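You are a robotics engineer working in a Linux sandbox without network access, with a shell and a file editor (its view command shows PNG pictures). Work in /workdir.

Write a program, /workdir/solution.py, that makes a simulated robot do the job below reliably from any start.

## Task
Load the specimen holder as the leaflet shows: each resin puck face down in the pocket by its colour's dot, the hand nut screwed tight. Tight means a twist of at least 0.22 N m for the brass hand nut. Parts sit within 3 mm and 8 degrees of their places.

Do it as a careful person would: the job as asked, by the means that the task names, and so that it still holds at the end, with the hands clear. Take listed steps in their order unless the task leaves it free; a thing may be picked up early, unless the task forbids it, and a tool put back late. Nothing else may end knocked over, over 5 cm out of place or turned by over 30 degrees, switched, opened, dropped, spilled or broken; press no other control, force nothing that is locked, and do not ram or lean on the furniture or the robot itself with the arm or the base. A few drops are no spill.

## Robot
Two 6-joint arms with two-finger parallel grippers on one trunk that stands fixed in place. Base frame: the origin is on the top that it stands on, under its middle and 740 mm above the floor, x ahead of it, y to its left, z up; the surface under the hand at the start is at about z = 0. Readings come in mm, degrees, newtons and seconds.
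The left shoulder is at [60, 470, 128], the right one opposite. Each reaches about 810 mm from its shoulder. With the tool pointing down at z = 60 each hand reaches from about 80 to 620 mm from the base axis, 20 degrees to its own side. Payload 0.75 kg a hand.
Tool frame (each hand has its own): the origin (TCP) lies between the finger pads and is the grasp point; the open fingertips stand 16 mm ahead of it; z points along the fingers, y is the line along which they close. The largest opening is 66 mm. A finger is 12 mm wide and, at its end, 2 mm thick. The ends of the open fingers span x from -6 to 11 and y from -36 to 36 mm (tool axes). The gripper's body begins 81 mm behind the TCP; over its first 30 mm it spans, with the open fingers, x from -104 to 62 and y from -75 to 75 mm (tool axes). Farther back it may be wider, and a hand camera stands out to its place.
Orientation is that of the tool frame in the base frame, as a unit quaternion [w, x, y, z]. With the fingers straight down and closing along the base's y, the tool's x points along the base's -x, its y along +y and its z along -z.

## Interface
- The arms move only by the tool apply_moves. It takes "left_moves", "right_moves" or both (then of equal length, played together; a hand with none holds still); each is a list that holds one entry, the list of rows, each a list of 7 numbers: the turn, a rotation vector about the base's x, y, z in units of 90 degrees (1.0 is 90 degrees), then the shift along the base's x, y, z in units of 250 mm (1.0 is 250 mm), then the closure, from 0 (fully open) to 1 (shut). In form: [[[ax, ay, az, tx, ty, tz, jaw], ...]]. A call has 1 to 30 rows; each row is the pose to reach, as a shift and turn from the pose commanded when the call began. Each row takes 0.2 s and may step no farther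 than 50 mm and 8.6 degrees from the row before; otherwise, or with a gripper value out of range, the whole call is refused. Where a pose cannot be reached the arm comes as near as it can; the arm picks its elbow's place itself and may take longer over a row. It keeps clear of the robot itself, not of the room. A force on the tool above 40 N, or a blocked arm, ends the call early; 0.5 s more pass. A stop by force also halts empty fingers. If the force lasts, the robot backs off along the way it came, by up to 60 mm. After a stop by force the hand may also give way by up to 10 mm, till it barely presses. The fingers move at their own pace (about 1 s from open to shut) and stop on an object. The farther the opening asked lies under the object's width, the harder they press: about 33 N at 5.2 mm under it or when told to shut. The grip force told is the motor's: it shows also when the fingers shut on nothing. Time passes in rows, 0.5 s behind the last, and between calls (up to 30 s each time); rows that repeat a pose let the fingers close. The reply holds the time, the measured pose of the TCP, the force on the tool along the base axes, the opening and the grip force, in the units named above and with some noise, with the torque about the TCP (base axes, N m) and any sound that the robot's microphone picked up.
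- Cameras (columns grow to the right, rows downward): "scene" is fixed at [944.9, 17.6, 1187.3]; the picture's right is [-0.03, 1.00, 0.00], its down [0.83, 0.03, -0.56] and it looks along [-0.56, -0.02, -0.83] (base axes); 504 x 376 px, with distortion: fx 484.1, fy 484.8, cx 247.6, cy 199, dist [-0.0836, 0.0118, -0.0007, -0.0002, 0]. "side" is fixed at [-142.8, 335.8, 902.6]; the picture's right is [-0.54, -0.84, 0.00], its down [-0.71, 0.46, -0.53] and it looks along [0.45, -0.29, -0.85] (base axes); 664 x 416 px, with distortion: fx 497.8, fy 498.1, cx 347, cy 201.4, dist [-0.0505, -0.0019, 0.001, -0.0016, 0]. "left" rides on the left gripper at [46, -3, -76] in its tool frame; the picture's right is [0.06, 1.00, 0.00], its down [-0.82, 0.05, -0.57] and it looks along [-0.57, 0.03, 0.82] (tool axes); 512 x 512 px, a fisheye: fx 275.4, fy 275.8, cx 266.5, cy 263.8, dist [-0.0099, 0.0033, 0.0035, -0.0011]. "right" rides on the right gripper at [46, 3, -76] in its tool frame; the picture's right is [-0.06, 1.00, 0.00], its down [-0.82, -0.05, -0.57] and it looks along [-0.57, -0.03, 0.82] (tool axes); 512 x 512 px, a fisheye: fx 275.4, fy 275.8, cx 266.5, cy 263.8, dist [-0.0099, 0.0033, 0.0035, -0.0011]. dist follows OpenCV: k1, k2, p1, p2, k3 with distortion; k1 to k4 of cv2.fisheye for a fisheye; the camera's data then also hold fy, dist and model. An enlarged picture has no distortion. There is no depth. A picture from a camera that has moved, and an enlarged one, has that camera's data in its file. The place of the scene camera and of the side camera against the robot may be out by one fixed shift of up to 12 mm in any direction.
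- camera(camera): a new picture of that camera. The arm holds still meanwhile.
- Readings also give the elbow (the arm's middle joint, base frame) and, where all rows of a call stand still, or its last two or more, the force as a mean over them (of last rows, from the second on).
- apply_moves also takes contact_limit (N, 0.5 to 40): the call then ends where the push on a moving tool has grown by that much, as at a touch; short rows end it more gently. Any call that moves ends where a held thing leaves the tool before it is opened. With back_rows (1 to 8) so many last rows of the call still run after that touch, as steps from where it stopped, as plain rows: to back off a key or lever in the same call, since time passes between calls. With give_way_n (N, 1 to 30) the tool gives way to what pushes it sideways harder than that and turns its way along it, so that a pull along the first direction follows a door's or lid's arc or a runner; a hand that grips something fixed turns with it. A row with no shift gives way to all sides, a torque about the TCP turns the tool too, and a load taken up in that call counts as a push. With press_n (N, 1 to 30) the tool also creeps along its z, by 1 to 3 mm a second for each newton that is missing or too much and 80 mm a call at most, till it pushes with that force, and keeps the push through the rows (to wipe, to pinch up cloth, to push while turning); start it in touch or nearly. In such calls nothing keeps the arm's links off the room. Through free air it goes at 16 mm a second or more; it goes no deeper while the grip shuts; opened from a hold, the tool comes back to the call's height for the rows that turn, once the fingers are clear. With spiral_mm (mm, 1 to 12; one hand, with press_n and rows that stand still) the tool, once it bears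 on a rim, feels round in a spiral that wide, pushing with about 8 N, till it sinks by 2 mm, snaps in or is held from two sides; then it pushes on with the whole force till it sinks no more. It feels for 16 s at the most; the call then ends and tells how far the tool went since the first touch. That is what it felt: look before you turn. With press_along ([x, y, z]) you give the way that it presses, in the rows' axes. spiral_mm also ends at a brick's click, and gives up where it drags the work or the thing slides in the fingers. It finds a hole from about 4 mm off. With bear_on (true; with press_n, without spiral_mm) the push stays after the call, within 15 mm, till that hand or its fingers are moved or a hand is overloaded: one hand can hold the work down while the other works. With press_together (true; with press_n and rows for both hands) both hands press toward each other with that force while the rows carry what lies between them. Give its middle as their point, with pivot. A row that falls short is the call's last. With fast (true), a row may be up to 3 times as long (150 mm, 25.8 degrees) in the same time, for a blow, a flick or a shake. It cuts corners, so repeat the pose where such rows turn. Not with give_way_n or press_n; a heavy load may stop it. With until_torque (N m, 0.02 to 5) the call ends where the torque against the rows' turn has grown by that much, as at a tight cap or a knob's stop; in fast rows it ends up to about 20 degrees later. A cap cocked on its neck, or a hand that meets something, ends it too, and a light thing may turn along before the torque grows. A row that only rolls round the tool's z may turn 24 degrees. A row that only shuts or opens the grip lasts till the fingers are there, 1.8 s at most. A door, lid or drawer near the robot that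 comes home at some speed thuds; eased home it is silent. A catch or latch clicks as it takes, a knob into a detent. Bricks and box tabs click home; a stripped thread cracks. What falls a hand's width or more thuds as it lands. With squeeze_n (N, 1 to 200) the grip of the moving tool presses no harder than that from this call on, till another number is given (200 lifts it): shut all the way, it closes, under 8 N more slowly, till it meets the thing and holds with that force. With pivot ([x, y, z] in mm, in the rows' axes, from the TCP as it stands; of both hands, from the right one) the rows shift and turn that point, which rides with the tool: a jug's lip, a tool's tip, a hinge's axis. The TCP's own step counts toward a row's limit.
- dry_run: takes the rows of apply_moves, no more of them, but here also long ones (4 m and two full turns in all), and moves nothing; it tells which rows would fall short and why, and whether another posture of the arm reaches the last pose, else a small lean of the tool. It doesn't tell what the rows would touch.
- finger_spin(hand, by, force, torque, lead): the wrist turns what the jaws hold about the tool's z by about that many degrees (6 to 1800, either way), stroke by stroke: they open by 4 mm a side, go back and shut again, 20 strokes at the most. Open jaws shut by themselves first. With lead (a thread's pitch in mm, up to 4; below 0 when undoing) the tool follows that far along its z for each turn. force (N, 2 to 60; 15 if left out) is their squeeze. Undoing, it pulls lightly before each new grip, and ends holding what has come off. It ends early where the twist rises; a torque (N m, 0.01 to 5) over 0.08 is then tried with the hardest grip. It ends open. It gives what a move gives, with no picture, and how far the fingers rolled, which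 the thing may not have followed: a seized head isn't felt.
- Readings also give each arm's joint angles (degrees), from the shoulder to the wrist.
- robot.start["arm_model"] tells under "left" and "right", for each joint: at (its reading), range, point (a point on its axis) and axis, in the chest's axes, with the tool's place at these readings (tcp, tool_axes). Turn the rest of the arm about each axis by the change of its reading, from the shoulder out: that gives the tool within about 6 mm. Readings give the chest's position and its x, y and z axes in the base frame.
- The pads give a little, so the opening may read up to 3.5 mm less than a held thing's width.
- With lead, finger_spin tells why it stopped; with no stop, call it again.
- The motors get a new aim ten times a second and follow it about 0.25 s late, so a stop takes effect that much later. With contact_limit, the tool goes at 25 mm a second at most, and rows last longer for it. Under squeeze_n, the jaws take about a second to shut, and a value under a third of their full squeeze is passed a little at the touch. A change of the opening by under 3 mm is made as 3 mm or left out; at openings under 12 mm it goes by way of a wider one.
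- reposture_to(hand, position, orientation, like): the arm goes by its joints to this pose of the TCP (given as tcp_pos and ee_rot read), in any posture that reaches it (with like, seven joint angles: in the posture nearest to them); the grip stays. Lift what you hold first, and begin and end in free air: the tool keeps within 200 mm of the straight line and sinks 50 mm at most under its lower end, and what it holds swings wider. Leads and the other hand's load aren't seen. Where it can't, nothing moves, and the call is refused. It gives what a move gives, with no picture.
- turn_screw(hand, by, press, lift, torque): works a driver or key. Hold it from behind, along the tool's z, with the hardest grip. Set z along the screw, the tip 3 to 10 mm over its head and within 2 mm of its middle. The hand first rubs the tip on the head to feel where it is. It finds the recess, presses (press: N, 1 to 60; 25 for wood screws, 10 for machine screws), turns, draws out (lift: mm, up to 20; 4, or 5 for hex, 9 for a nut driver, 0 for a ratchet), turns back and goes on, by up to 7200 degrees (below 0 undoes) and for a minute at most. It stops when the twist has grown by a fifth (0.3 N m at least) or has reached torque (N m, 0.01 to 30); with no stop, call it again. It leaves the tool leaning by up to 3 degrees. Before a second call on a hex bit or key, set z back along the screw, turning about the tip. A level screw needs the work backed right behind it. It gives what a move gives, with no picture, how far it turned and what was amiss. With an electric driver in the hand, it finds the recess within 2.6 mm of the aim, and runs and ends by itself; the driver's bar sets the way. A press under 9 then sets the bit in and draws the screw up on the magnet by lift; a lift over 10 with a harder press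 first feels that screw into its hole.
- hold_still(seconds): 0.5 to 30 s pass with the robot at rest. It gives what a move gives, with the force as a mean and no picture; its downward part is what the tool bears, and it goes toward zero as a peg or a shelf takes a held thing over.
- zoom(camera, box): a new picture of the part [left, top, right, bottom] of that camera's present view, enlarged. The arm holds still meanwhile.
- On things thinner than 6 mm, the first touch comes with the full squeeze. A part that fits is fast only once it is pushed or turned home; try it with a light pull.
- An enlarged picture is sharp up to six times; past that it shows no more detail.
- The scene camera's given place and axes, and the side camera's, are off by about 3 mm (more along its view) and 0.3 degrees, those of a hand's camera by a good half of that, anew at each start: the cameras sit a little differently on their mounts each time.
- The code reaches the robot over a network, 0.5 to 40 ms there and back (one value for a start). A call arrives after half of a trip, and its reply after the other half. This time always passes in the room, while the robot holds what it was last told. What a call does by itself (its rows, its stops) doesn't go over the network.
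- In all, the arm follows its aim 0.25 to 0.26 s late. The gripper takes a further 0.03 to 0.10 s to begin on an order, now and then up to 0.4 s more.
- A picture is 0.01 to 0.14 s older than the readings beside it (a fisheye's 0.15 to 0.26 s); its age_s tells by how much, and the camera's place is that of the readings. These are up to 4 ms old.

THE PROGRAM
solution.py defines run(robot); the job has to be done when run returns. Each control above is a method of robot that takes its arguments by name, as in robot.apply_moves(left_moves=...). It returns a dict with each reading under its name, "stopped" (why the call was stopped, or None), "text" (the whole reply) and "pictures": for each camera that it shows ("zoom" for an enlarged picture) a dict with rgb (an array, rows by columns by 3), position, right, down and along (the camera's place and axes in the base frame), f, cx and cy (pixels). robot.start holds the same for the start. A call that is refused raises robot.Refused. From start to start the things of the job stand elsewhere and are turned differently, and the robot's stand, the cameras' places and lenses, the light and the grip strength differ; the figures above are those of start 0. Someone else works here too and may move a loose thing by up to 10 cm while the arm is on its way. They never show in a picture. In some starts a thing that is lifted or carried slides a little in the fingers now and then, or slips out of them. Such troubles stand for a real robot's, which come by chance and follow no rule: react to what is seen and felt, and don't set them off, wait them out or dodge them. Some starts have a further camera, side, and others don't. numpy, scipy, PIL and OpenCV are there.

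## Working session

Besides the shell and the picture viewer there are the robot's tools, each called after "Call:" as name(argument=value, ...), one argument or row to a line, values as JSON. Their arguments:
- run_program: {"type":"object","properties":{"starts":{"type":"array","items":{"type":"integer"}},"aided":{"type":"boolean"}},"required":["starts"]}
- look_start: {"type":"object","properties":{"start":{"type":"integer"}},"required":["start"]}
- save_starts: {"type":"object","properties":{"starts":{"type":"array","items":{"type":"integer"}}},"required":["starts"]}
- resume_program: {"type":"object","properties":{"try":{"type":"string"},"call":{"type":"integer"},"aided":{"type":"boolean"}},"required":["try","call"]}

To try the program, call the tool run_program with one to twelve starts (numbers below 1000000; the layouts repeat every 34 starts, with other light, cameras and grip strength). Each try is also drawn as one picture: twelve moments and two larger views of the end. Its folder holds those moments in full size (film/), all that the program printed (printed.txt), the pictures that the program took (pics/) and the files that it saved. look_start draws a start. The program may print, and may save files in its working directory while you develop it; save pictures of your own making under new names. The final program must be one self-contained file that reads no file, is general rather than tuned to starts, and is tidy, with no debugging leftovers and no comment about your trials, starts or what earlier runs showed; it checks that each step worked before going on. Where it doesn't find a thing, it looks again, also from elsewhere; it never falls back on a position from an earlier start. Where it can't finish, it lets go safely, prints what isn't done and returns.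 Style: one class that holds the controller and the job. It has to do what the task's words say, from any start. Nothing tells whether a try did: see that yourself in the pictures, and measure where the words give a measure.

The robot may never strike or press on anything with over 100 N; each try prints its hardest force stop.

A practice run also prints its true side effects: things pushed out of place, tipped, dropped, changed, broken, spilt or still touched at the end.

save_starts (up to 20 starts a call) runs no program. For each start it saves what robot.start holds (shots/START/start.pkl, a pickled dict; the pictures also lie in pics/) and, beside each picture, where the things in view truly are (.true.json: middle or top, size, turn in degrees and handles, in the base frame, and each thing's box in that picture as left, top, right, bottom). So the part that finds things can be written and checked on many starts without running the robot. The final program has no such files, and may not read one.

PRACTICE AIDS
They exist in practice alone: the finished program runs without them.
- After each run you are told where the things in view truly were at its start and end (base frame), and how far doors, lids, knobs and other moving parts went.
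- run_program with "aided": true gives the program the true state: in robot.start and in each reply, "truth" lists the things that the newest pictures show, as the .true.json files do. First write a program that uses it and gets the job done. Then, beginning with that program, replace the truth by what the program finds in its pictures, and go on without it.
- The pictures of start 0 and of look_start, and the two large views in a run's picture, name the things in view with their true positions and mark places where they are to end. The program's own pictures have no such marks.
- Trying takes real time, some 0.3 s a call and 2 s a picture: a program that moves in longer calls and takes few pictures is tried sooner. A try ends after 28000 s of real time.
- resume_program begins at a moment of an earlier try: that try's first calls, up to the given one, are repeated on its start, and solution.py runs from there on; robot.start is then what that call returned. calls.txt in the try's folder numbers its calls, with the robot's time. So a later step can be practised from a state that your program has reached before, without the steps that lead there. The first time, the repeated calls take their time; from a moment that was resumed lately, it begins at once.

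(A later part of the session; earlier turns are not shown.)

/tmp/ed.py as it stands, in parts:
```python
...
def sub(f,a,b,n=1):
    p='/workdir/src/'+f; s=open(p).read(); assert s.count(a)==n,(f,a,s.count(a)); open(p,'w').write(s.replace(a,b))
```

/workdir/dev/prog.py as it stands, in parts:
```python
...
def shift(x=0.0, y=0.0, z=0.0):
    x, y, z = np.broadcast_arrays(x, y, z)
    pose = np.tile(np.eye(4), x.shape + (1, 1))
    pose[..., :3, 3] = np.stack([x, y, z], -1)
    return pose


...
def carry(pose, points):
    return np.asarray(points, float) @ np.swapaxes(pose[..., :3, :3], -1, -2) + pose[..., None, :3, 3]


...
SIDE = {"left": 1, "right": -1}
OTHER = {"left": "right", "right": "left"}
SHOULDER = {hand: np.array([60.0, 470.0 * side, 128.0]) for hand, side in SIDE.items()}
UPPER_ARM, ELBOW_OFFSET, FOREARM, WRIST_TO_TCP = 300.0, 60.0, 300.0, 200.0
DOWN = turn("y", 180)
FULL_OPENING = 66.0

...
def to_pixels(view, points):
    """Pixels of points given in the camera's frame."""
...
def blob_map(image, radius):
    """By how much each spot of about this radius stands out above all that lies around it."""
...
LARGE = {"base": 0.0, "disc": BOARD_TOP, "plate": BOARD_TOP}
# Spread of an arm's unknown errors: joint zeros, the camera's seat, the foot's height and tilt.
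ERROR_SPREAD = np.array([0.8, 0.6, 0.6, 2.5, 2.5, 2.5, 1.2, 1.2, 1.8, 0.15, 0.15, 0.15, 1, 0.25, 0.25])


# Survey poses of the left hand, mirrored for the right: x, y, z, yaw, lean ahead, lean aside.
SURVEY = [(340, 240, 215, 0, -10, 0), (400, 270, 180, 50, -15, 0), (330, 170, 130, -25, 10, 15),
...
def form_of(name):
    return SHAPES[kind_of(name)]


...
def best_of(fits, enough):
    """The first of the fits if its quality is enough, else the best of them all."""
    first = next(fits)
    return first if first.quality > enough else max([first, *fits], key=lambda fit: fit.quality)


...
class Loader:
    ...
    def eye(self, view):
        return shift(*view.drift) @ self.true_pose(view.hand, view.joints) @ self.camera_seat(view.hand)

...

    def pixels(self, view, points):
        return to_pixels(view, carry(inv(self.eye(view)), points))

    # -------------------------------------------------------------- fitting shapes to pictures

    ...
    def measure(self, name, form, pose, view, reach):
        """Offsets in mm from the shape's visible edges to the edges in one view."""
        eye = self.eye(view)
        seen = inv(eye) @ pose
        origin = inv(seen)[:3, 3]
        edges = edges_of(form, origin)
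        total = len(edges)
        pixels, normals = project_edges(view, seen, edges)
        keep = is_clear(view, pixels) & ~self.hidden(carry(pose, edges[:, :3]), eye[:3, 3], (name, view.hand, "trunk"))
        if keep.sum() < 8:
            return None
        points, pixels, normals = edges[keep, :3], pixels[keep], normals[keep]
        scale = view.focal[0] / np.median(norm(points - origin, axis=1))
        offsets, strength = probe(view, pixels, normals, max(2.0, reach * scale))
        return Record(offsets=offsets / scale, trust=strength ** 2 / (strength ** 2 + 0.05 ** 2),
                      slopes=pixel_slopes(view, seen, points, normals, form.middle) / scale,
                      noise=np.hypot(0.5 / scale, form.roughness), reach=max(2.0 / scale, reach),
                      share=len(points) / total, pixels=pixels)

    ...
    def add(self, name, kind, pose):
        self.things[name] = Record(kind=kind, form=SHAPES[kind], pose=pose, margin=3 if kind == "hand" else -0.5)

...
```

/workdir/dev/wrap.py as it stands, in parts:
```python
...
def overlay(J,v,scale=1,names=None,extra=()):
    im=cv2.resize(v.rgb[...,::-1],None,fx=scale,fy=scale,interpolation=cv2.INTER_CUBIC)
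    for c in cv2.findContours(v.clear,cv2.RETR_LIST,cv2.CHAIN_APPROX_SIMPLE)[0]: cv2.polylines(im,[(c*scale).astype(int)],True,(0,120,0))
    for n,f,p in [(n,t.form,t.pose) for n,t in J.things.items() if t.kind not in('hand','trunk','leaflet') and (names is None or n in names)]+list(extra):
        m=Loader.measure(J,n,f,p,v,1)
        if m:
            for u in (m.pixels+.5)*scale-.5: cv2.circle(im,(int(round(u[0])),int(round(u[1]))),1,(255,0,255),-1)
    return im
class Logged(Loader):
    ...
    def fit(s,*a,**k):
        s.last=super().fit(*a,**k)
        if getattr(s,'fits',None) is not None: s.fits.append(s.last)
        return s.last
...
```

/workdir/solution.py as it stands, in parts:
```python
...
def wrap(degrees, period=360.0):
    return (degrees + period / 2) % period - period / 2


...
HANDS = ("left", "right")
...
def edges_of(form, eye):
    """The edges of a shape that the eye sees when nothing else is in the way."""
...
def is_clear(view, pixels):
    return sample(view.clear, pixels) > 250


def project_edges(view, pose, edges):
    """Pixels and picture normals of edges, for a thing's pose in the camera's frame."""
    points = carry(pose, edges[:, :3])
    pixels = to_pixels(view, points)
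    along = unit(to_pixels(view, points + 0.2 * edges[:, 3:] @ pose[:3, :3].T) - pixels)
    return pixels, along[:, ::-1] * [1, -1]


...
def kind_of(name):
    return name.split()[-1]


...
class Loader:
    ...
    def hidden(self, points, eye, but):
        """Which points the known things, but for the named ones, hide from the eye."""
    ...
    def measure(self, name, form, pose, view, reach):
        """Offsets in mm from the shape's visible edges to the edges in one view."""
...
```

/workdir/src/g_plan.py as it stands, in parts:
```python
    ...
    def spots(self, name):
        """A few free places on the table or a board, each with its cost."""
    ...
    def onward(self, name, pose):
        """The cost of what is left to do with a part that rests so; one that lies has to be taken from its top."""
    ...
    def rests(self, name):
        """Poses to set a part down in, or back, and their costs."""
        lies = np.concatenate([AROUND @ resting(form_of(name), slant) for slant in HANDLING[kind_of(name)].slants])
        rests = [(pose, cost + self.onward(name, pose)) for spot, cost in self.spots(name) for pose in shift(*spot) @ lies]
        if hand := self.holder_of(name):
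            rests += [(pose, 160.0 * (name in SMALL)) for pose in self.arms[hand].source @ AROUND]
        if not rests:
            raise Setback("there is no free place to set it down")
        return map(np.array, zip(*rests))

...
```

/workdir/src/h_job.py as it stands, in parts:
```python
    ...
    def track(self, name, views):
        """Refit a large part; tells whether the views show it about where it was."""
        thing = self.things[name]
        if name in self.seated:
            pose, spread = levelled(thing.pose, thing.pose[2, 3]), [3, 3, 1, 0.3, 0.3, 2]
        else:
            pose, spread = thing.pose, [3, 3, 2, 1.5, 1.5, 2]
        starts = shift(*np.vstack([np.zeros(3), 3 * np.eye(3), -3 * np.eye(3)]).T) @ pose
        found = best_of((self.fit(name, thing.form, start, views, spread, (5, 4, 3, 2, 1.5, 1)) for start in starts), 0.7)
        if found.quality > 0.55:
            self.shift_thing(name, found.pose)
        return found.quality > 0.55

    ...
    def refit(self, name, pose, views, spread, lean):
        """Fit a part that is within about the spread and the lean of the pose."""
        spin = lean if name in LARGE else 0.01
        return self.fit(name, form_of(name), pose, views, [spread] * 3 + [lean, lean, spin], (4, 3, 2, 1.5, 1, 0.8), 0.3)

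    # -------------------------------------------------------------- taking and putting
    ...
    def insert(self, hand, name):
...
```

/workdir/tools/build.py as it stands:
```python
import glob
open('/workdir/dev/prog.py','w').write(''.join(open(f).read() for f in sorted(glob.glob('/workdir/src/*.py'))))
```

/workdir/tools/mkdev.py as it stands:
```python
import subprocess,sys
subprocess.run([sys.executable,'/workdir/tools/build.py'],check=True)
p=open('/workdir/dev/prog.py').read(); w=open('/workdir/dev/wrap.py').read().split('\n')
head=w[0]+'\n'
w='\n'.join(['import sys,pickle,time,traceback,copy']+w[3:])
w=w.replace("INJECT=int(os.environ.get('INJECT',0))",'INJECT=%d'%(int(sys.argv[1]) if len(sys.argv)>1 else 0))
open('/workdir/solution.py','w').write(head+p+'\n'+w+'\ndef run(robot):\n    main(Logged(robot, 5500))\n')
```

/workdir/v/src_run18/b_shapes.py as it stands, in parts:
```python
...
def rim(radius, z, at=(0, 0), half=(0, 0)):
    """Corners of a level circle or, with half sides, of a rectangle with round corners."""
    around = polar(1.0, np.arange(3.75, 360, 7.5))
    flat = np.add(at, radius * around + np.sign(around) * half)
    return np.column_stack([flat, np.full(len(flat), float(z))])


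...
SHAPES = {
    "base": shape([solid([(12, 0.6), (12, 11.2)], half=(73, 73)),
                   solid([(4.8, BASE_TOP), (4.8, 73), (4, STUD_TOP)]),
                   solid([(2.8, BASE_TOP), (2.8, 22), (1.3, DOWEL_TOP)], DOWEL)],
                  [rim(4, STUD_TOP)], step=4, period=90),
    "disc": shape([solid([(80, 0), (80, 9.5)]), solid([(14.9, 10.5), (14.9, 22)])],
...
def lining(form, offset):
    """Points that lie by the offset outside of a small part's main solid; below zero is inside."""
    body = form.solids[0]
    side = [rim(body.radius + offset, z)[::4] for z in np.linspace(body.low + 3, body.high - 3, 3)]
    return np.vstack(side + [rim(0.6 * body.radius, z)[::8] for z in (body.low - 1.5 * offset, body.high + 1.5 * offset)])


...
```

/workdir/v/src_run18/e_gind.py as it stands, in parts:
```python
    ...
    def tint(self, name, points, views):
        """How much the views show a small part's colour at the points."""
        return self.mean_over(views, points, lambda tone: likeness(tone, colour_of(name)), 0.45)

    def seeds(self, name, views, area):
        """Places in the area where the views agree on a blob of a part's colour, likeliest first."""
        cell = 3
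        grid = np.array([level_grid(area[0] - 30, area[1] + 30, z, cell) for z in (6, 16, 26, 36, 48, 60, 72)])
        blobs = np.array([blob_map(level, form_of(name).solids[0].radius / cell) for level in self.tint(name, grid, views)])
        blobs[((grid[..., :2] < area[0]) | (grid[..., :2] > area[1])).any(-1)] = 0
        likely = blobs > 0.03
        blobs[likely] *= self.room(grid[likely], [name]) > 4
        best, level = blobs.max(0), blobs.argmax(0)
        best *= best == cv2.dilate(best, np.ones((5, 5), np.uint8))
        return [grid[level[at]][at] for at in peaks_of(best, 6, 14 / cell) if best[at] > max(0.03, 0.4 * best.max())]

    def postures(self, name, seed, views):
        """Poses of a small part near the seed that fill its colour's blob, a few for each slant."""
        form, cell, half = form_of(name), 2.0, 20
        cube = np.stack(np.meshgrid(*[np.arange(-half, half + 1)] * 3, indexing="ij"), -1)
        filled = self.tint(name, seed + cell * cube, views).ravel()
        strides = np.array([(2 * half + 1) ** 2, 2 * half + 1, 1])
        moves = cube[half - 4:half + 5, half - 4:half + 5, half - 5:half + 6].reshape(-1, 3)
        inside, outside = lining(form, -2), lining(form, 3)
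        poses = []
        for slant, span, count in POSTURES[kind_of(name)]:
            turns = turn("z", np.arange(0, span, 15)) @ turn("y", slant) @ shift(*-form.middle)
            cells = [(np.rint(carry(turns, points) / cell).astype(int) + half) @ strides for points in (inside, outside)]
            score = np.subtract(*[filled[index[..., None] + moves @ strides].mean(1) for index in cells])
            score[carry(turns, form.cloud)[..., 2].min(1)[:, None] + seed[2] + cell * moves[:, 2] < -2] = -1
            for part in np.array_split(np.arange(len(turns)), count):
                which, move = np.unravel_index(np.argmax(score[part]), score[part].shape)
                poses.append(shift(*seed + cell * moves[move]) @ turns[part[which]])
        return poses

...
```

```bash
cd /workdir; cat dev/wrap.py; cat dev/dd.py; cat dev/lg.py; cat /tmp/ed.py
```

```text
import os; os.environ['OMP_NUM_THREADS']='1'; os.environ['OPENBLAS_NUM_THREADS']='1'
import sys,pickle,time,traceback,copy; sys.path[:0]=['/workdir/dev','/workdir/tools']
from prog import *
cv2.setNumThreads(1)
np.set_printoptions(precision=1,suppress=True,linewidth=170)
INJECT=int(os.environ.get('INJECT',0))
try: START=int(os.getcwd().split('start')[-1].split('_')[0])
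except Exception: START=0
def overlay(J,v,scale=1,names=None,extra=()):
    im=cv2.resize(v.rgb[...,::-1],None,fx=scale,fy=scale,interpolation=cv2.INTER_CUBIC)
    for c in cv2.findContours(v.clear,cv2.RETR_LIST,cv2.CHAIN_APPROX_SIMPLE)[0]: cv2.polylines(im,[(c*scale).astype(int)],True,(0,120,0))
    for n,f,p in [(n,t.form,t.pose) for n,t in J.things.items() if t.kind not in('hand','trunk','leaflet') and (names is None or n in names)]+list(extra):
        m=Loader.measure(J,n,f,p,v,1)
        if m:
            for u in (m.pixels+.5)*scale-.5: cv2.circle(im,(int(round(u[0])),int(round(u[1]))),1,(255,0,255),-1)
    return im
class Logged(Loader):
    def __init__(s,robot,limit=2400):
        import faulthandler; s.wd=open('watchdog.txt','w'); faulthandler.dump_traceback_later(limit,exit=True,file=s.wd)
        s.logf=open('log.stream','wb'); pickle.dump(('start',{},robot.start),s.logf); s.n=0; s.txt=open('dbg.txt','w',buffering=1); s.tr=s.last=None; s.drop_in=None; s.dropping=False; s.drops={}
        if INJECT:
            g=np.random.default_rng(START+INJECT); names=[g.choice(['disc','plate','plate']),g.choice(PINS),*g.choice(PUCKS,2,replace=False)]+['nut']*(g.random()<.6)
            s.drops={str(n):int(4+g.exponential(7)) for n in names}; print('drops',s.drops,file=s.txt)
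        super().__init__(robot)
    def rows(s,hand,poses):
        r=super().rows(hand,poses); arm=s.arms[hand]
        if arm.held in s.drops and s.tr is None:
            R=r[hand+'_moves'][0]; k=s.drops[arm.held]
            if k<len(R):
                del s.drops[arm.held]; R[:]=(R+[list(R[-1]) for _ in range(4)])[:min(k+4,30)]
                for row in R[k:]: row[6]=1-(HANDLING[kind_of(arm.held)].width+14)/66
                s.dropping=hand
            else: s.drops[arm.held]-=len(R)
        return r
    def call(s,c,**kw):
        s.n+=1
        try: r=super().call(c,**kw)
        except Exception as e: s.say('REFUSED',c,e); raise
        pickle.dump((c,kw,r),s.logf); s.logf.flush()
        if s.dropping:
            h,s.dropping=s.dropping,False; s.call('apply_moves',**{h+'_moves':[[[0,0,0,0,0,0,kw[h+'_moves'][0][-1][6]]]*2]}); r=s.call('apply_moves',**{h+'_moves':[[[0,0,0,0,0,0,1]]*3]}); r['stopped']='INJECTED drop at %s'%s.tool(h)[:3,3]
        if r.get('stopped') and 'until_torque' not in kw: s.say('STOPPED',c,r['stopped'])
        for k in r:
            if 'sound' in k or 'heard' in k: s.say('SOUND',k,r[k])
        return r
    def say(s,*a): print('[%d t%.0f cpu%.0f]'%(s.n,s.reading['time'],time.process_time()),*a,file=s.txt)
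    def state(s):
        d={k:v for k,v in vars(s).items() if k not in('robot','logf','wd','txt','tr','reading','fits','last')}
        d['things']={n:Record(**{**vars(t),'form':None}) for n,t in s.things.items()}
        d['reading']={k:v for k,v in s.reading.items() if k not in('pictures','arm_model')}
        return d
    def save(s,tag=''):
        os.makedirs('st',exist_ok=True); pickle.dump(s.state(),open('st/%04d%s.pkl'%(s.n,tag),'wb'))
    def restore(s,f):
        d=pickle.load(open(f,'rb')); vars(s).update(d)
        for t in s.things.values(): t.form=SHAPES[t.kind]
    def picture(s,*a,**k):
        v=super().picture(*a,**k); v.n=s.n; return v
    def draw(s,name,pose,views,tag):
        os.makedirs('ov',exist_ok=True)
        for v in views: cv2.imwrite('ov/%04d_%s_%s.jpg'%(v.n,name.replace(' ',''),tag),overlay(s,v,names=[],extra=[(name,SHAPES[kind_of(name)],pose)]))
    def dump(s,tag,*a):
        os.makedirs('st',exist_ok=True); pickle.dump((s.state(),a),open('st/%04d_%s.pkl'%(s.n,tag),'wb'))
    def survey(s):
        super().survey(); s.say('survey',*[s.arms[h].error for h in HANDS])
        for n in LARGE: t=s.things[n]; s.say('   ',n,t.pose[:3,3],'yaw %.0f'%yaw_of(t.pose))
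        s.save()
    def work_on(s,name):
        s.say('== work_on',name); s.save(); return super().work_on(name)
    def track(s,name,views):
        old=s.things[name].pose.copy(); s.last=None; s.fits=[]; ok=super().track(name,views); f=max(s.fits,key=lambda f:f.quality); s.fits=None
        s.say('track',name,ok,'q%.2f sh%.2f'%(f.quality,f.share),to_twist(inv(old)@f.pose)); (len(views)<5 and (f.quality<.65 or name not in s.seated)) and s.draw(name,f.pose,views,'track'); return ok
    def fit(s,*a,**k):
        s.last=super().fit(*a,**k)
        if getattr(s,'fits',None) is not None: s.fits.append(s.last)
        return s.last
    def refit(s,name,pose,views,*a):
        if getattr(s,'quiet',0): return super().refit(name,pose,views,*a)
        s.dump('refit',name,pose,views,*a); f=super().refit(name,pose,views,*a); s.last=None
        s.say('refit',name,'q%.2f sh%.2f'%(f.quality,f.share),f.pose[:3,3]-pose[:3,3],to_twist(inv(pose)@f.pose)[3:],'T%.1f'%tilt_of(f.pose)); (f.quality<.7 or name in LARGE) and s.draw(name,f.pose,views,'refit'); return f
    def fit_held(s,hand,views):
        name=s.arms[hand].held; old=s.things[name].pose; s.dump('held',hand,views); s.quiet=True
        try: f=super().fit_held(hand,views)
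        finally: s.quiet=False
        s.say('held',name,'q%.2f'%f.quality,f.pose[:3,3]-old[:3,3],to_twist(inv(old)@f.pose)[3:],'T%.1f'%tilt_of(f.pose),getattr(f,'drifts',np.zeros(0)).ravel() if name in LARGE else ''); (f.quality<.7 or name in LARGE) and s.draw(name,f.pose,views,'held'); return f
    def find_small(s,name,views,area):
        close=len(views)<5
        if close: s.dump('exam',name,views,area)
        f=super().find_small(name,views,area); s.last=None
        if hasattr(f,'pose'):
            c=carry(f.pose,[form_of(name).middle])[0]
            s.say('find',name,'n%d m%.2f q%.2f'%(len(views),f.merit,f.quality),c-area.mean(0).tolist().__add__([s.middle(name)[2]]) if close else c,'T%.0f'%tilt_of(f.pose),'face %.1f'%s.face_evidence(name,f.pose,s.facing(views,c)) if name in PUCKS else '')
            if close: s.draw(name,f.pose,views,'exam')
        else: s.say('find',name,'nothing')
        return f
    def find_large(s,name,views,area):
        s.dump('large',name,views,area); ok=super().find_large(name,views,area); s.say('find_large',name,ok,s.things[name].pose[:3,3],'T%.1f'%tilt_of(s.things[name].pose)); return ok
    def find_loose_things(s,views):
        s.dump('loose',views); super().find_loose_things(views)
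    def recover(s,name,again):
        s.say('SETBACK',name,sys.exc_info()[1])
        try: super().recover(name,again)
        except Setback as e: s.say('SETBACK in recover',e); raise
    def roll(s,hand,angle,pace,**k):
        st=super().roll(hand,angle,pace,**k); r=s.reading
        if pace<20: s.say('roll','J6 %.0f'%s.joints(hand)[5],s.tool(hand)[:3,3],'Mz',r[hand+'_wrist_torque'][2],r[hand+'_opening'],'STOP' if st else '')
        return st
    def height_in_place(s,name,views,*a):
        h=super().height_in_place(name,views,*a)
        if s.last is not False and norm(s.things[name].pose[:2,3]-s.things['base'].pose[:2,3])<80: s.say('in place',name,'%.1f'%h)
        return h
    def plan(s,name):
        m=super().plan(name); L=lambda T:'%.0f(%+.0f)'%(lean_of(T),-np.degrees(np.arcsin(T[2,0])))
        s.say('plan',m.hand,'final' if m.final else 'rest %s'%m.place.tool[:3,3],'cost %.1f (%.1f %.1f)'%(m.cost,m.pick.cost,m.place.cost),'lean',L(m.pick.tool),L(m.place.tool),'open',m.pick.opening,m.place.opening); return m
    def nudge(s,hand,tw):
        super().nudge(hand,tw)
        if s.tr is not None: s.tr[1].append(np.r_[s.miss(hand,s.tr[0]),tw[2],s.reading[hand+'_force']])
    def lower(s,hand,target,*a,**k):
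        s.tr=(target,[np.r_[s.miss(hand,target),0,s.reading[hand+'_force']]])
        try: h=super().lower(hand,target,*a,**k)
        finally:
            tr=np.array(s.tr[1]); s.tr=None; open('lower.txt','a').write('[%d] %s %s %s\n%s\n'%(s.n,hand,a,k,tr))
        s.say('lower',a,k,'n%d'%len(tr),'end %.1f'%h,tr[-1][:6]); return h
    def set_fingers(s,hand,o):
        r=super().set_fingers(hand,o)
        if o==0: s.say('shut',r,s.reading[hand+'_gripper_force'])
        return r
def resumed(robot,files,cls=Logged,limit=2400):
    for f in files:
        d=pickle.load(open(f,'rb'))
        if abs(d['reading']['time']-robot.start['time'])<3 and norm(np.subtract(d['reading']['right_tcp_pos'],robot.start['right_tcp_pos']))<5:
            first=pickle.load(open(f.split('/st/')[0]+'/log.stream','rb'))[2]
            J=cls(Record(start=first),limit); J.robot=robot; J.restore(f)
            if 'left_tcp_pos' in robot.start: J.reading=robot.start
            J.say('resumed',f); return J
    raise RuntimeError('no state')

def main(J):
    try: J.load()
    except Exception: J.say(traceback.format_exc())
    try: J.finish()
    except Exception: J.say(traceback.format_exc())
    J.say('END',[n for st in STAGES for n in st if n not in J.seated])
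from off import *
import glob
def undump(f,cls=Loader):
    d,a=pickle.load(open(f,'rb')); J=cls.__new__(cls); vars(J).update(d)
    for t in J.things.values(): t.form=SHAPES[t.kind]
    for x in a:
        if isinstance(x,list):
            for v in x:
                if hasattr(v,'rgb') and not hasattr(v,'drift'): v.drift=np.zeros(3)
    return J,a
def crop(J,v,pose,form,rad,size=400,lines=()):
    c=carry(pose,[form.middle])[0]; px=J.pixels(v,[c])[0]; s=v.focal[0]/norm(J.eye(v)[:3,3]-c); k=size/(2*rad*s)
    M=np.array([[k,0,size/2-k*px[0]],[0,k,size/2-k*px[1]]]); im=cv2.warpAffine(v.rgb[...,::-1],M,(size,size),flags=cv2.INTER_CUBIC)
    o=inv(inv(J.eye(v))@pose)[:3,3]; P=J.pixels(v,carry(pose,edges_of(form,o)[:,:3]))
    for u in P@M[:,:2].T+M[:,2]: cv2.circle(im,(int(u[0]*16),int(u[1]*16)),14,(255,0,255),-1,cv2.LINE_AA,4)
    return im
import pickle,sys,numpy as np
np.set_printoptions(precision=1,suppress=True,linewidth=200)
def stream(d):
    out=[]
    with open(d+'/log.stream','rb') as f:
        for _ in range(100000):
            try: out.append(pickle.load(f))
            except Exception: break
    return out
if __name__=='__main__':
    S=stream(sys.argv[1]); a,b=int(sys.argv[2]),int(sys.argv[3])
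    for i in range(a,min(b+1,len(S))):
        c,kw,r=S[i]; h=[k[:-6] for k in kw if k.endswith('_moves')] or [kw.get('hand') or kw.get('camera')]; h=h[0]
        rows=np.array(kw[h+'_moves'][0]) if h+'_moves' in kw else None
        print(i,c,h,'' if rows is None else 'n%d last %s'%(len(rows),rows[-1]*[90,90,90,250,250,250,1]),*([np.array(r[h+k]) for k in('_tcp_pos','_force','_opening','_joint angles')] if h+'_tcp_pos' in r else []),r.get('stopped') or '')
        if len(sys.argv)>4 and rows is not None: print(rows*[90,90,90,250,250,250,1])
import re
def sub(f,a,b,n=1):
    p='/workdir/src/'+f; s=open(p).read(); assert s.count(a)==n,(f,a,s.count(a)); open(p,'w').write(s.replace(a,b))
```

```bash
cd /workdir; cat > /tmp/e1.py <<'EOF'
import sys; sys.path.insert(0,'/tmp')
from ed import sub
sub('b_shapes.py','''    return np.vstack(side + [rim(0.6 * body.radius, z)[::8] for z in (body.low - 1.5 * offset, body.high + 1.5 * offset)])
''','''    ends = [rim(0.6 * body.radius, z)[::8] for z in (body.low - 1.5 * offset, body.high + 1.5 * offset)]
    return np.vstack(side + ends)
''')
sub('e_gind.py','''        blobs = np.array([blob_map(level, form_of(name).solids[0].radius / cell) for level in self.tint(name, grid, views)])
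''','''        radius = form_of(name).solids[0].radius / cell
        blobs = np.array([blob_map(level, radius) for level in self.tint(name, grid, views)])
''')
sub('e_gind.py','''            cells = [(np.rint(carry(turns, points) / cell).astype(int) + half) @ strides for points in (inside, outside)]
''','''            cells = [(np.rint(carry(turns, points) / cell).astype(int) + half) @ strides for points in linings]
''')
sub('e_gind.py','''        inside, outside = lining(form, -2), lining(form, 3)
''','''        linings = lining(form, -2), lining(form, 3)
''')
sub('g_plan.py','''        rests = [(pose, cost + self.onward(name, pose)) for spot, cost in self.spots(name) for pose in shift(*spot) @ lies]
''','''        rests = [(pose, cost + self.onward(name, pose))
                 for spot, cost in self.spots(name) for pose in shift(*spot) @ lies]
''')
sub('h_job.py','''        found = best_of((self.fit(name, thing.form, start, views, spread, (5, 4, 3, 2, 1.5, 1)) for start in starts), 0.7)
''','''        fits = (self.fit(name, thing.form, start, views, spread, (5, 4, 3, 2, 1.5, 1)) for start in starts)
        found = best_of(fits, 0.7)
''')
sub('h_job.py','''        spin = lean if name in LARGE else 0.01
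        return self.fit(name, form_of(name), pose, views, [spread] * 3 + [lean, lean, spin], (4, 3, 2, 1.5, 1, 0.8), 0.3)
''','''        spreads = [spread] * 3 + [lean, lean, lean if name in LARGE else 0.01]
        return self.fit(name, form_of(name), pose, views, spreads, (4, 3, 2, 1.5, 1, 0.8), 0.3)
''')
import glob
def find(a):
    return [f.split('/')[-1] for f in glob.glob('/workdir/src/*.py') if a in open(f).read()][0]
a='''    def pixels(self, view, points):
        return to_pixels(view, carry(inv(self.eye(view)), points))

'''
try: sub(find(a),a,'')
except IndexError:
    a='''
    def pixels(self, view, points):
        return to_pixels(view, carry(inv(self.eye(view)), points))
'''
    sub(find(a),a,'')
a="share=len(points) / total, pixels=pixels)"; sub(find(a),a,"share=len(points) / total)")
a="Record(kind=kind, form=SHAPES[kind]"; sub(find(a),a,"Record(form=SHAPES[kind]")
for a in ("0.25, 0.25])\n\n\n# Survey","for hand, side in SIDE.items()}\n\n\n# Where the middle"):
    sub(find(a),a,a.replace('\n\n\n','\n\n'))
EOF
python3 /tmp/e1.py; python3 tools/build.py; awk 'length>120 {print FILENAME": "FNR": "length}' src/*.py; grep -n "\.kind\b\|\.pixels" dev/wrap.py dev/dd.py dev/off.py dev/t20.py; cat dev/off.py; cat dev/t20.py
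```

```text
dev/wrap.py:12:    for n,f,p in [(n,t.form,t.pose) for n,t in J.things.items() if t.kind not in('hand','trunk','leaflet') and (names is None or n in names)]+list(extra):
dev/wrap.py:15:            for u in (m.pixels+.5)*scale-.5: cv2.circle(im,(int(round(u[0])),int(round(u[1]))),1,(255,0,255),-1)
dev/wrap.py:56:        for t in s.things.values(): t.form=SHAPES[t.kind]
dev/dd.py:5:    for t in J.things.values(): t.form=SHAPES[t.kind]
dev/dd.py:12:    c=carry(pose,[form.middle])[0]; px=J.pixels(v,[c])[0]; s=v.focal[0]/norm(J.eye(v)[:3,3]-c); k=size/(2*rad*s)
dev/dd.py:14:    o=inv(inv(J.eye(v))@pose)[:3,3]; P=J.pixels(v,carry(pose,edges_of(form,o)[:,:3]))
dev/off.py:27:            for u in (m.pixels+.5)*scale-.5: im[int(round(u[1])),int(round(u[0]))]=(255,0,255)
dev/off.py:32:    for t in J.things.values(): t.form=SHAPES[t.kind]
import os; os.environ['OMP_NUM_THREADS']='1'; os.environ['OPENBLAS_NUM_THREADS']='1'
import sys,pickle,time; sys.path[:0]=['/workdir/dev','/workdir/tools']
import build
from prog import *
from mont import mont
from truth import truth
cv2.setNumThreads(1)
np.set_printoptions(precision=2,suppress=True,linewidth=170)
def readlog(run):
    if os.path.exists(f'/workdir/runs/{run}/log.pkl'): return pickle.load(open(f'/workdir/runs/{run}/log.pkl','rb'))
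    f=open(f'/workdir/runs/{run}/log.stream','rb'); L=[]
    while True:
        try: L.append(pickle.load(f))
        except Exception: return L
def load(run,cls=Loader):
    L=readlog(run); J=cls(Record(start=L[0][2])); V=[]
    for n,kw,r in L[1:]:
        if 'left_tcp_pos' in r: J.reading=r
        if n in('camera','zoom') and kw['camera'] in HANDS: V.append(J.make_view(kw['camera'],list(r['pictures'].values())[0]))
    return J,V
def overlay(J,v,scale=1,names=None,extra=()):
    im=cv2.resize(v.rgb[...,::-1],None,fx=scale,fy=scale,interpolation=cv2.INTER_CUBIC)
    for c in cv2.findContours(v.clear,cv2.RETR_LIST,cv2.CHAIN_APPROX_SIMPLE)[0]: cv2.polylines(im,[(c*scale).astype(int)],True,(0,120,0))
    for n,f,p in [(n,t.form,t.pose) for n,t in J.things.items() if names is None or n in names]+list(extra):
        m=J.measure(n,f,p,v,1)
        if m:
            for u in (m.pixels+.5)*scale-.5: im[int(round(u[1])),int(round(u[0]))]=(255,0,255)
    return im
def cached(run,cls=Loader):
    things,arms,reading,V=pickle.load(open(f'/workdir/v/{run}.pkl','rb'))
    J=cls.__new__(cls); J.things,J.arms,J.reading=things,arms,reading
    for t in J.things.values(): t.form=SHAPES[t.kind]
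    return J,V
RUNS=[f'010_start{i}' for i in (1,4,5,6,9,10,11,19,22,29,31)]
def true_small(J,run):
    T=truth(int(run.split('start')[1])%34); D={t['name']:t for t in T}
    off=np.mean([J.things[n].pose[:2,3]-D[k]['centre'][:2] for n,k in (('base','levelling plate'),('disc','silver pocket disc'),('plate','blue pressure plate'))],0)
    out=[]
    for t in T:
        k=t['name'].split()[0] if 'puck' in t['name'] else 'pin' if 'pin' in t['name'] else 'nut' if 'nut' in t['name'] else None
        if k: out.append((k,np.array(t['centre'],float)+[*off,0],t.get('tilt',0)))
    return out
from dd import *
import sys
def last(run,tag): return sorted(glob.glob('../runs/%s/st/*_%s.pkl'%(run,tag)))[-1]
for f,name in((last('018_start53','exam'),'nut'),(last('018_start58','refit'),'second pin'),(last('018_start59','refit'),'first pin'),(last('018_start64','refit'),'first pin'),('../runs/017_start32/st/0098_refit.pkl','green puck'),('../runs/017_start0/st/0245_refit.pkl','yellow puck')):
  J,a=undump(f); th=J.things[name]
  for h in HANDS: J.things[h].pose=REST[h]
  for it in range(5):
    t=time.time(); m=J.plan(name); arm=J.arms[m.hand]; tool=m.pick.tool
    print(name,J.middle(name),'T%.0f H%.0f'%(tilt_of(th.pose),bearing(th.pose[:3,2])),m.hand,m.final,'w',m.grip.width,'cost %.1f'%m.cost,'lean %.0f %.0f'%(lean_of(tool),lean_of(m.place.tool)),'%.1fs'%(time.time()-t))
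    if m.final: break
    th.pose=spun_like(th.pose,tool@inv(m.grip.pose)); arm.held,arm.source,arm.grip=name,th.pose,inv(tool)@th.pose
    places,costs=J.rests(name); st=J.stance(m.hand,m.grip.width,places@inv(arm.grip),HOVER,[name],costs); print('   set down %.1f T%.0f'%(st.cost,tilt_of(places[st.index])))
    th.pose=places[st.index]; arm.held=None
    if tilt_of(th.pose)<30: th.pose=levelled(th.pose,18*(th.pose[2,3]>17))
  print()
```

```bash
cd /workdir; python3 - <<'EOF'
import re
def rep(f,a,b):
    s=open(f).read(); assert a in s,(f,a); open(f,'w').write(s.replace(a,b))
helper='''def kindof(n): return 'hand' if n in HANDS else kind_of(n)
def edge_px(J,n,form,pose,v):
    eye=J.eye(v); seen=inv(eye)@pose; e=edges_of(form,inv(seen)[:3,3]); px,_=project_edges(v,seen,e)
    return px[is_clear(v,px)&~J.hidden(carry(pose,e[:,:3]),eye[:3,3],(n,v.hand,'trunk'))]
def px_of(J,v,P): return to_pixels(v,carry(inv(J.eye(v)),P))
'''
rep('dev/wrap.py','def overlay(',helper+'def overlay(')
rep('dev/wrap.py',"if t.kind not in(","if kindof(n) not in(")
rep('dev/wrap.py','''        m=Loader.measure(J,n,f,p,v,1)
        if m:
            for u in (m.pixels+.5)''','''        if True:
            for u in (edge_px(J,n,f,p,v)+.5)''')
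rep('dev/wrap.py',"for t in s.things.values(): t.form=SHAPES[t.kind]","for n,t in s.things.items(): t.form=SHAPES[kindof(n)]")
rep('dev/off.py','def overlay(',helper+'def overlay(')
rep('dev/off.py','''        m=J.measure(n,f,p,v,1)
        if m:
            for u in (m.pixels+.5)''','''        if True:
            for u in (edge_px(J,n,f,p,v)+.5)''')
rep('dev/off.py',"for t in J.things.values(): t.form=SHAPES[t.kind]","for n,t in J.things.items(): t.form=SHAPES[kindof(n)]")
rep('dev/dd.py',"for t in J.things.values(): t.form=SHAPES[t.kind]","for n,t in J.things.items(): t.form=SHAPES[kindof(n)]")
rep('dev/dd.py',"J.pixels(v,","px_of(J,v,")
EOF
cd dev; timeout 500 python3 t20.py; cd ..; python3 tools/mkdev.py 2; head -c 300 solution.py; python3 -c "import ast;ast.parse(open('solution.py').read())"; grep -n "INJECT=" solution.py
```

```text
nut [ 386.95 -107.7    24.99] T93 H-12 right False w 16.0 cost 67.4 lean 3 0 2.1s
   set down 62.2 T90
nut [ 320.   -180.     36.06] T90 H-30 right False w 36 cost 4.9 lean 40 38 2.2s
   set down 2.9 T12
nut [ 301.8  -178.96   28.  ] T0 H0 right True w 36 cost 0.8 lean 5 5 0.1s

second pin [ 278.92 -202.95   24.13] T90 H-135 right False w 12 cost 64.5 lean 0 0 2.8s
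   set down 62.6 T90
second pin [ 280.   -200.     23.99] T90 H-90 right True w 12 cost 13.2 lean 40 50 0.2s

first pin [ 260.02 -238.44   23.72] T90 H-135 right False w 12 cost 65.0 lean 5 5 2.3s
   set down 63.0 T90
first pin [ 260.   -240.     23.99] T90 H-75 right True w 12 cost 13.2 lean 40 50 0.3s

first pin [ 239.44 -201.36   24.1 ] T90 H-120 right False w 12 cost 64.7 lean 0 0 2.7s
   set down 62.8 T90
first pin [ 240.   -200.     23.99] T90 H-75 right True w 12 cost 13.2 lean 40 50 0.2s

green puck [147.74 325.95  12.09] T180 H-170 left False w 30 cost 75.0 lean 35 55 3.3s
   set down 73.2 T90
green puck [320.   200.    32.97] T90 H-105 left True w 30 cost 13.3 lean 55 35 0.3s

yellow puck [211.1   67.93  12.41] T180 H-170 right False w 30 cost 70.1 lean 35 55 5.4s
   set down 67.2 T90
yellow puck [ 440.   -440.     14.97] T90 H60 right False w 30 cost 4.4 lean 35 55 3.8s
   set down 3.3 T0
yellow puck [ 440. -460.   12.] T0 H0 right True w 30 cost 0.6 lean 0 0 0.1s

import os; os.environ['OMP_NUM_THREADS']='1'; os.environ['OPENBLAS_NUM_THREADS']='1'
"""Load the specimen holder: pocket disc, six pucks, three pins, pressure plate, hand nut.

The hand cameras first survey the bench, which also calibrates both arms against the large
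parts. Each part is then looked 1795:INJECT=2
```

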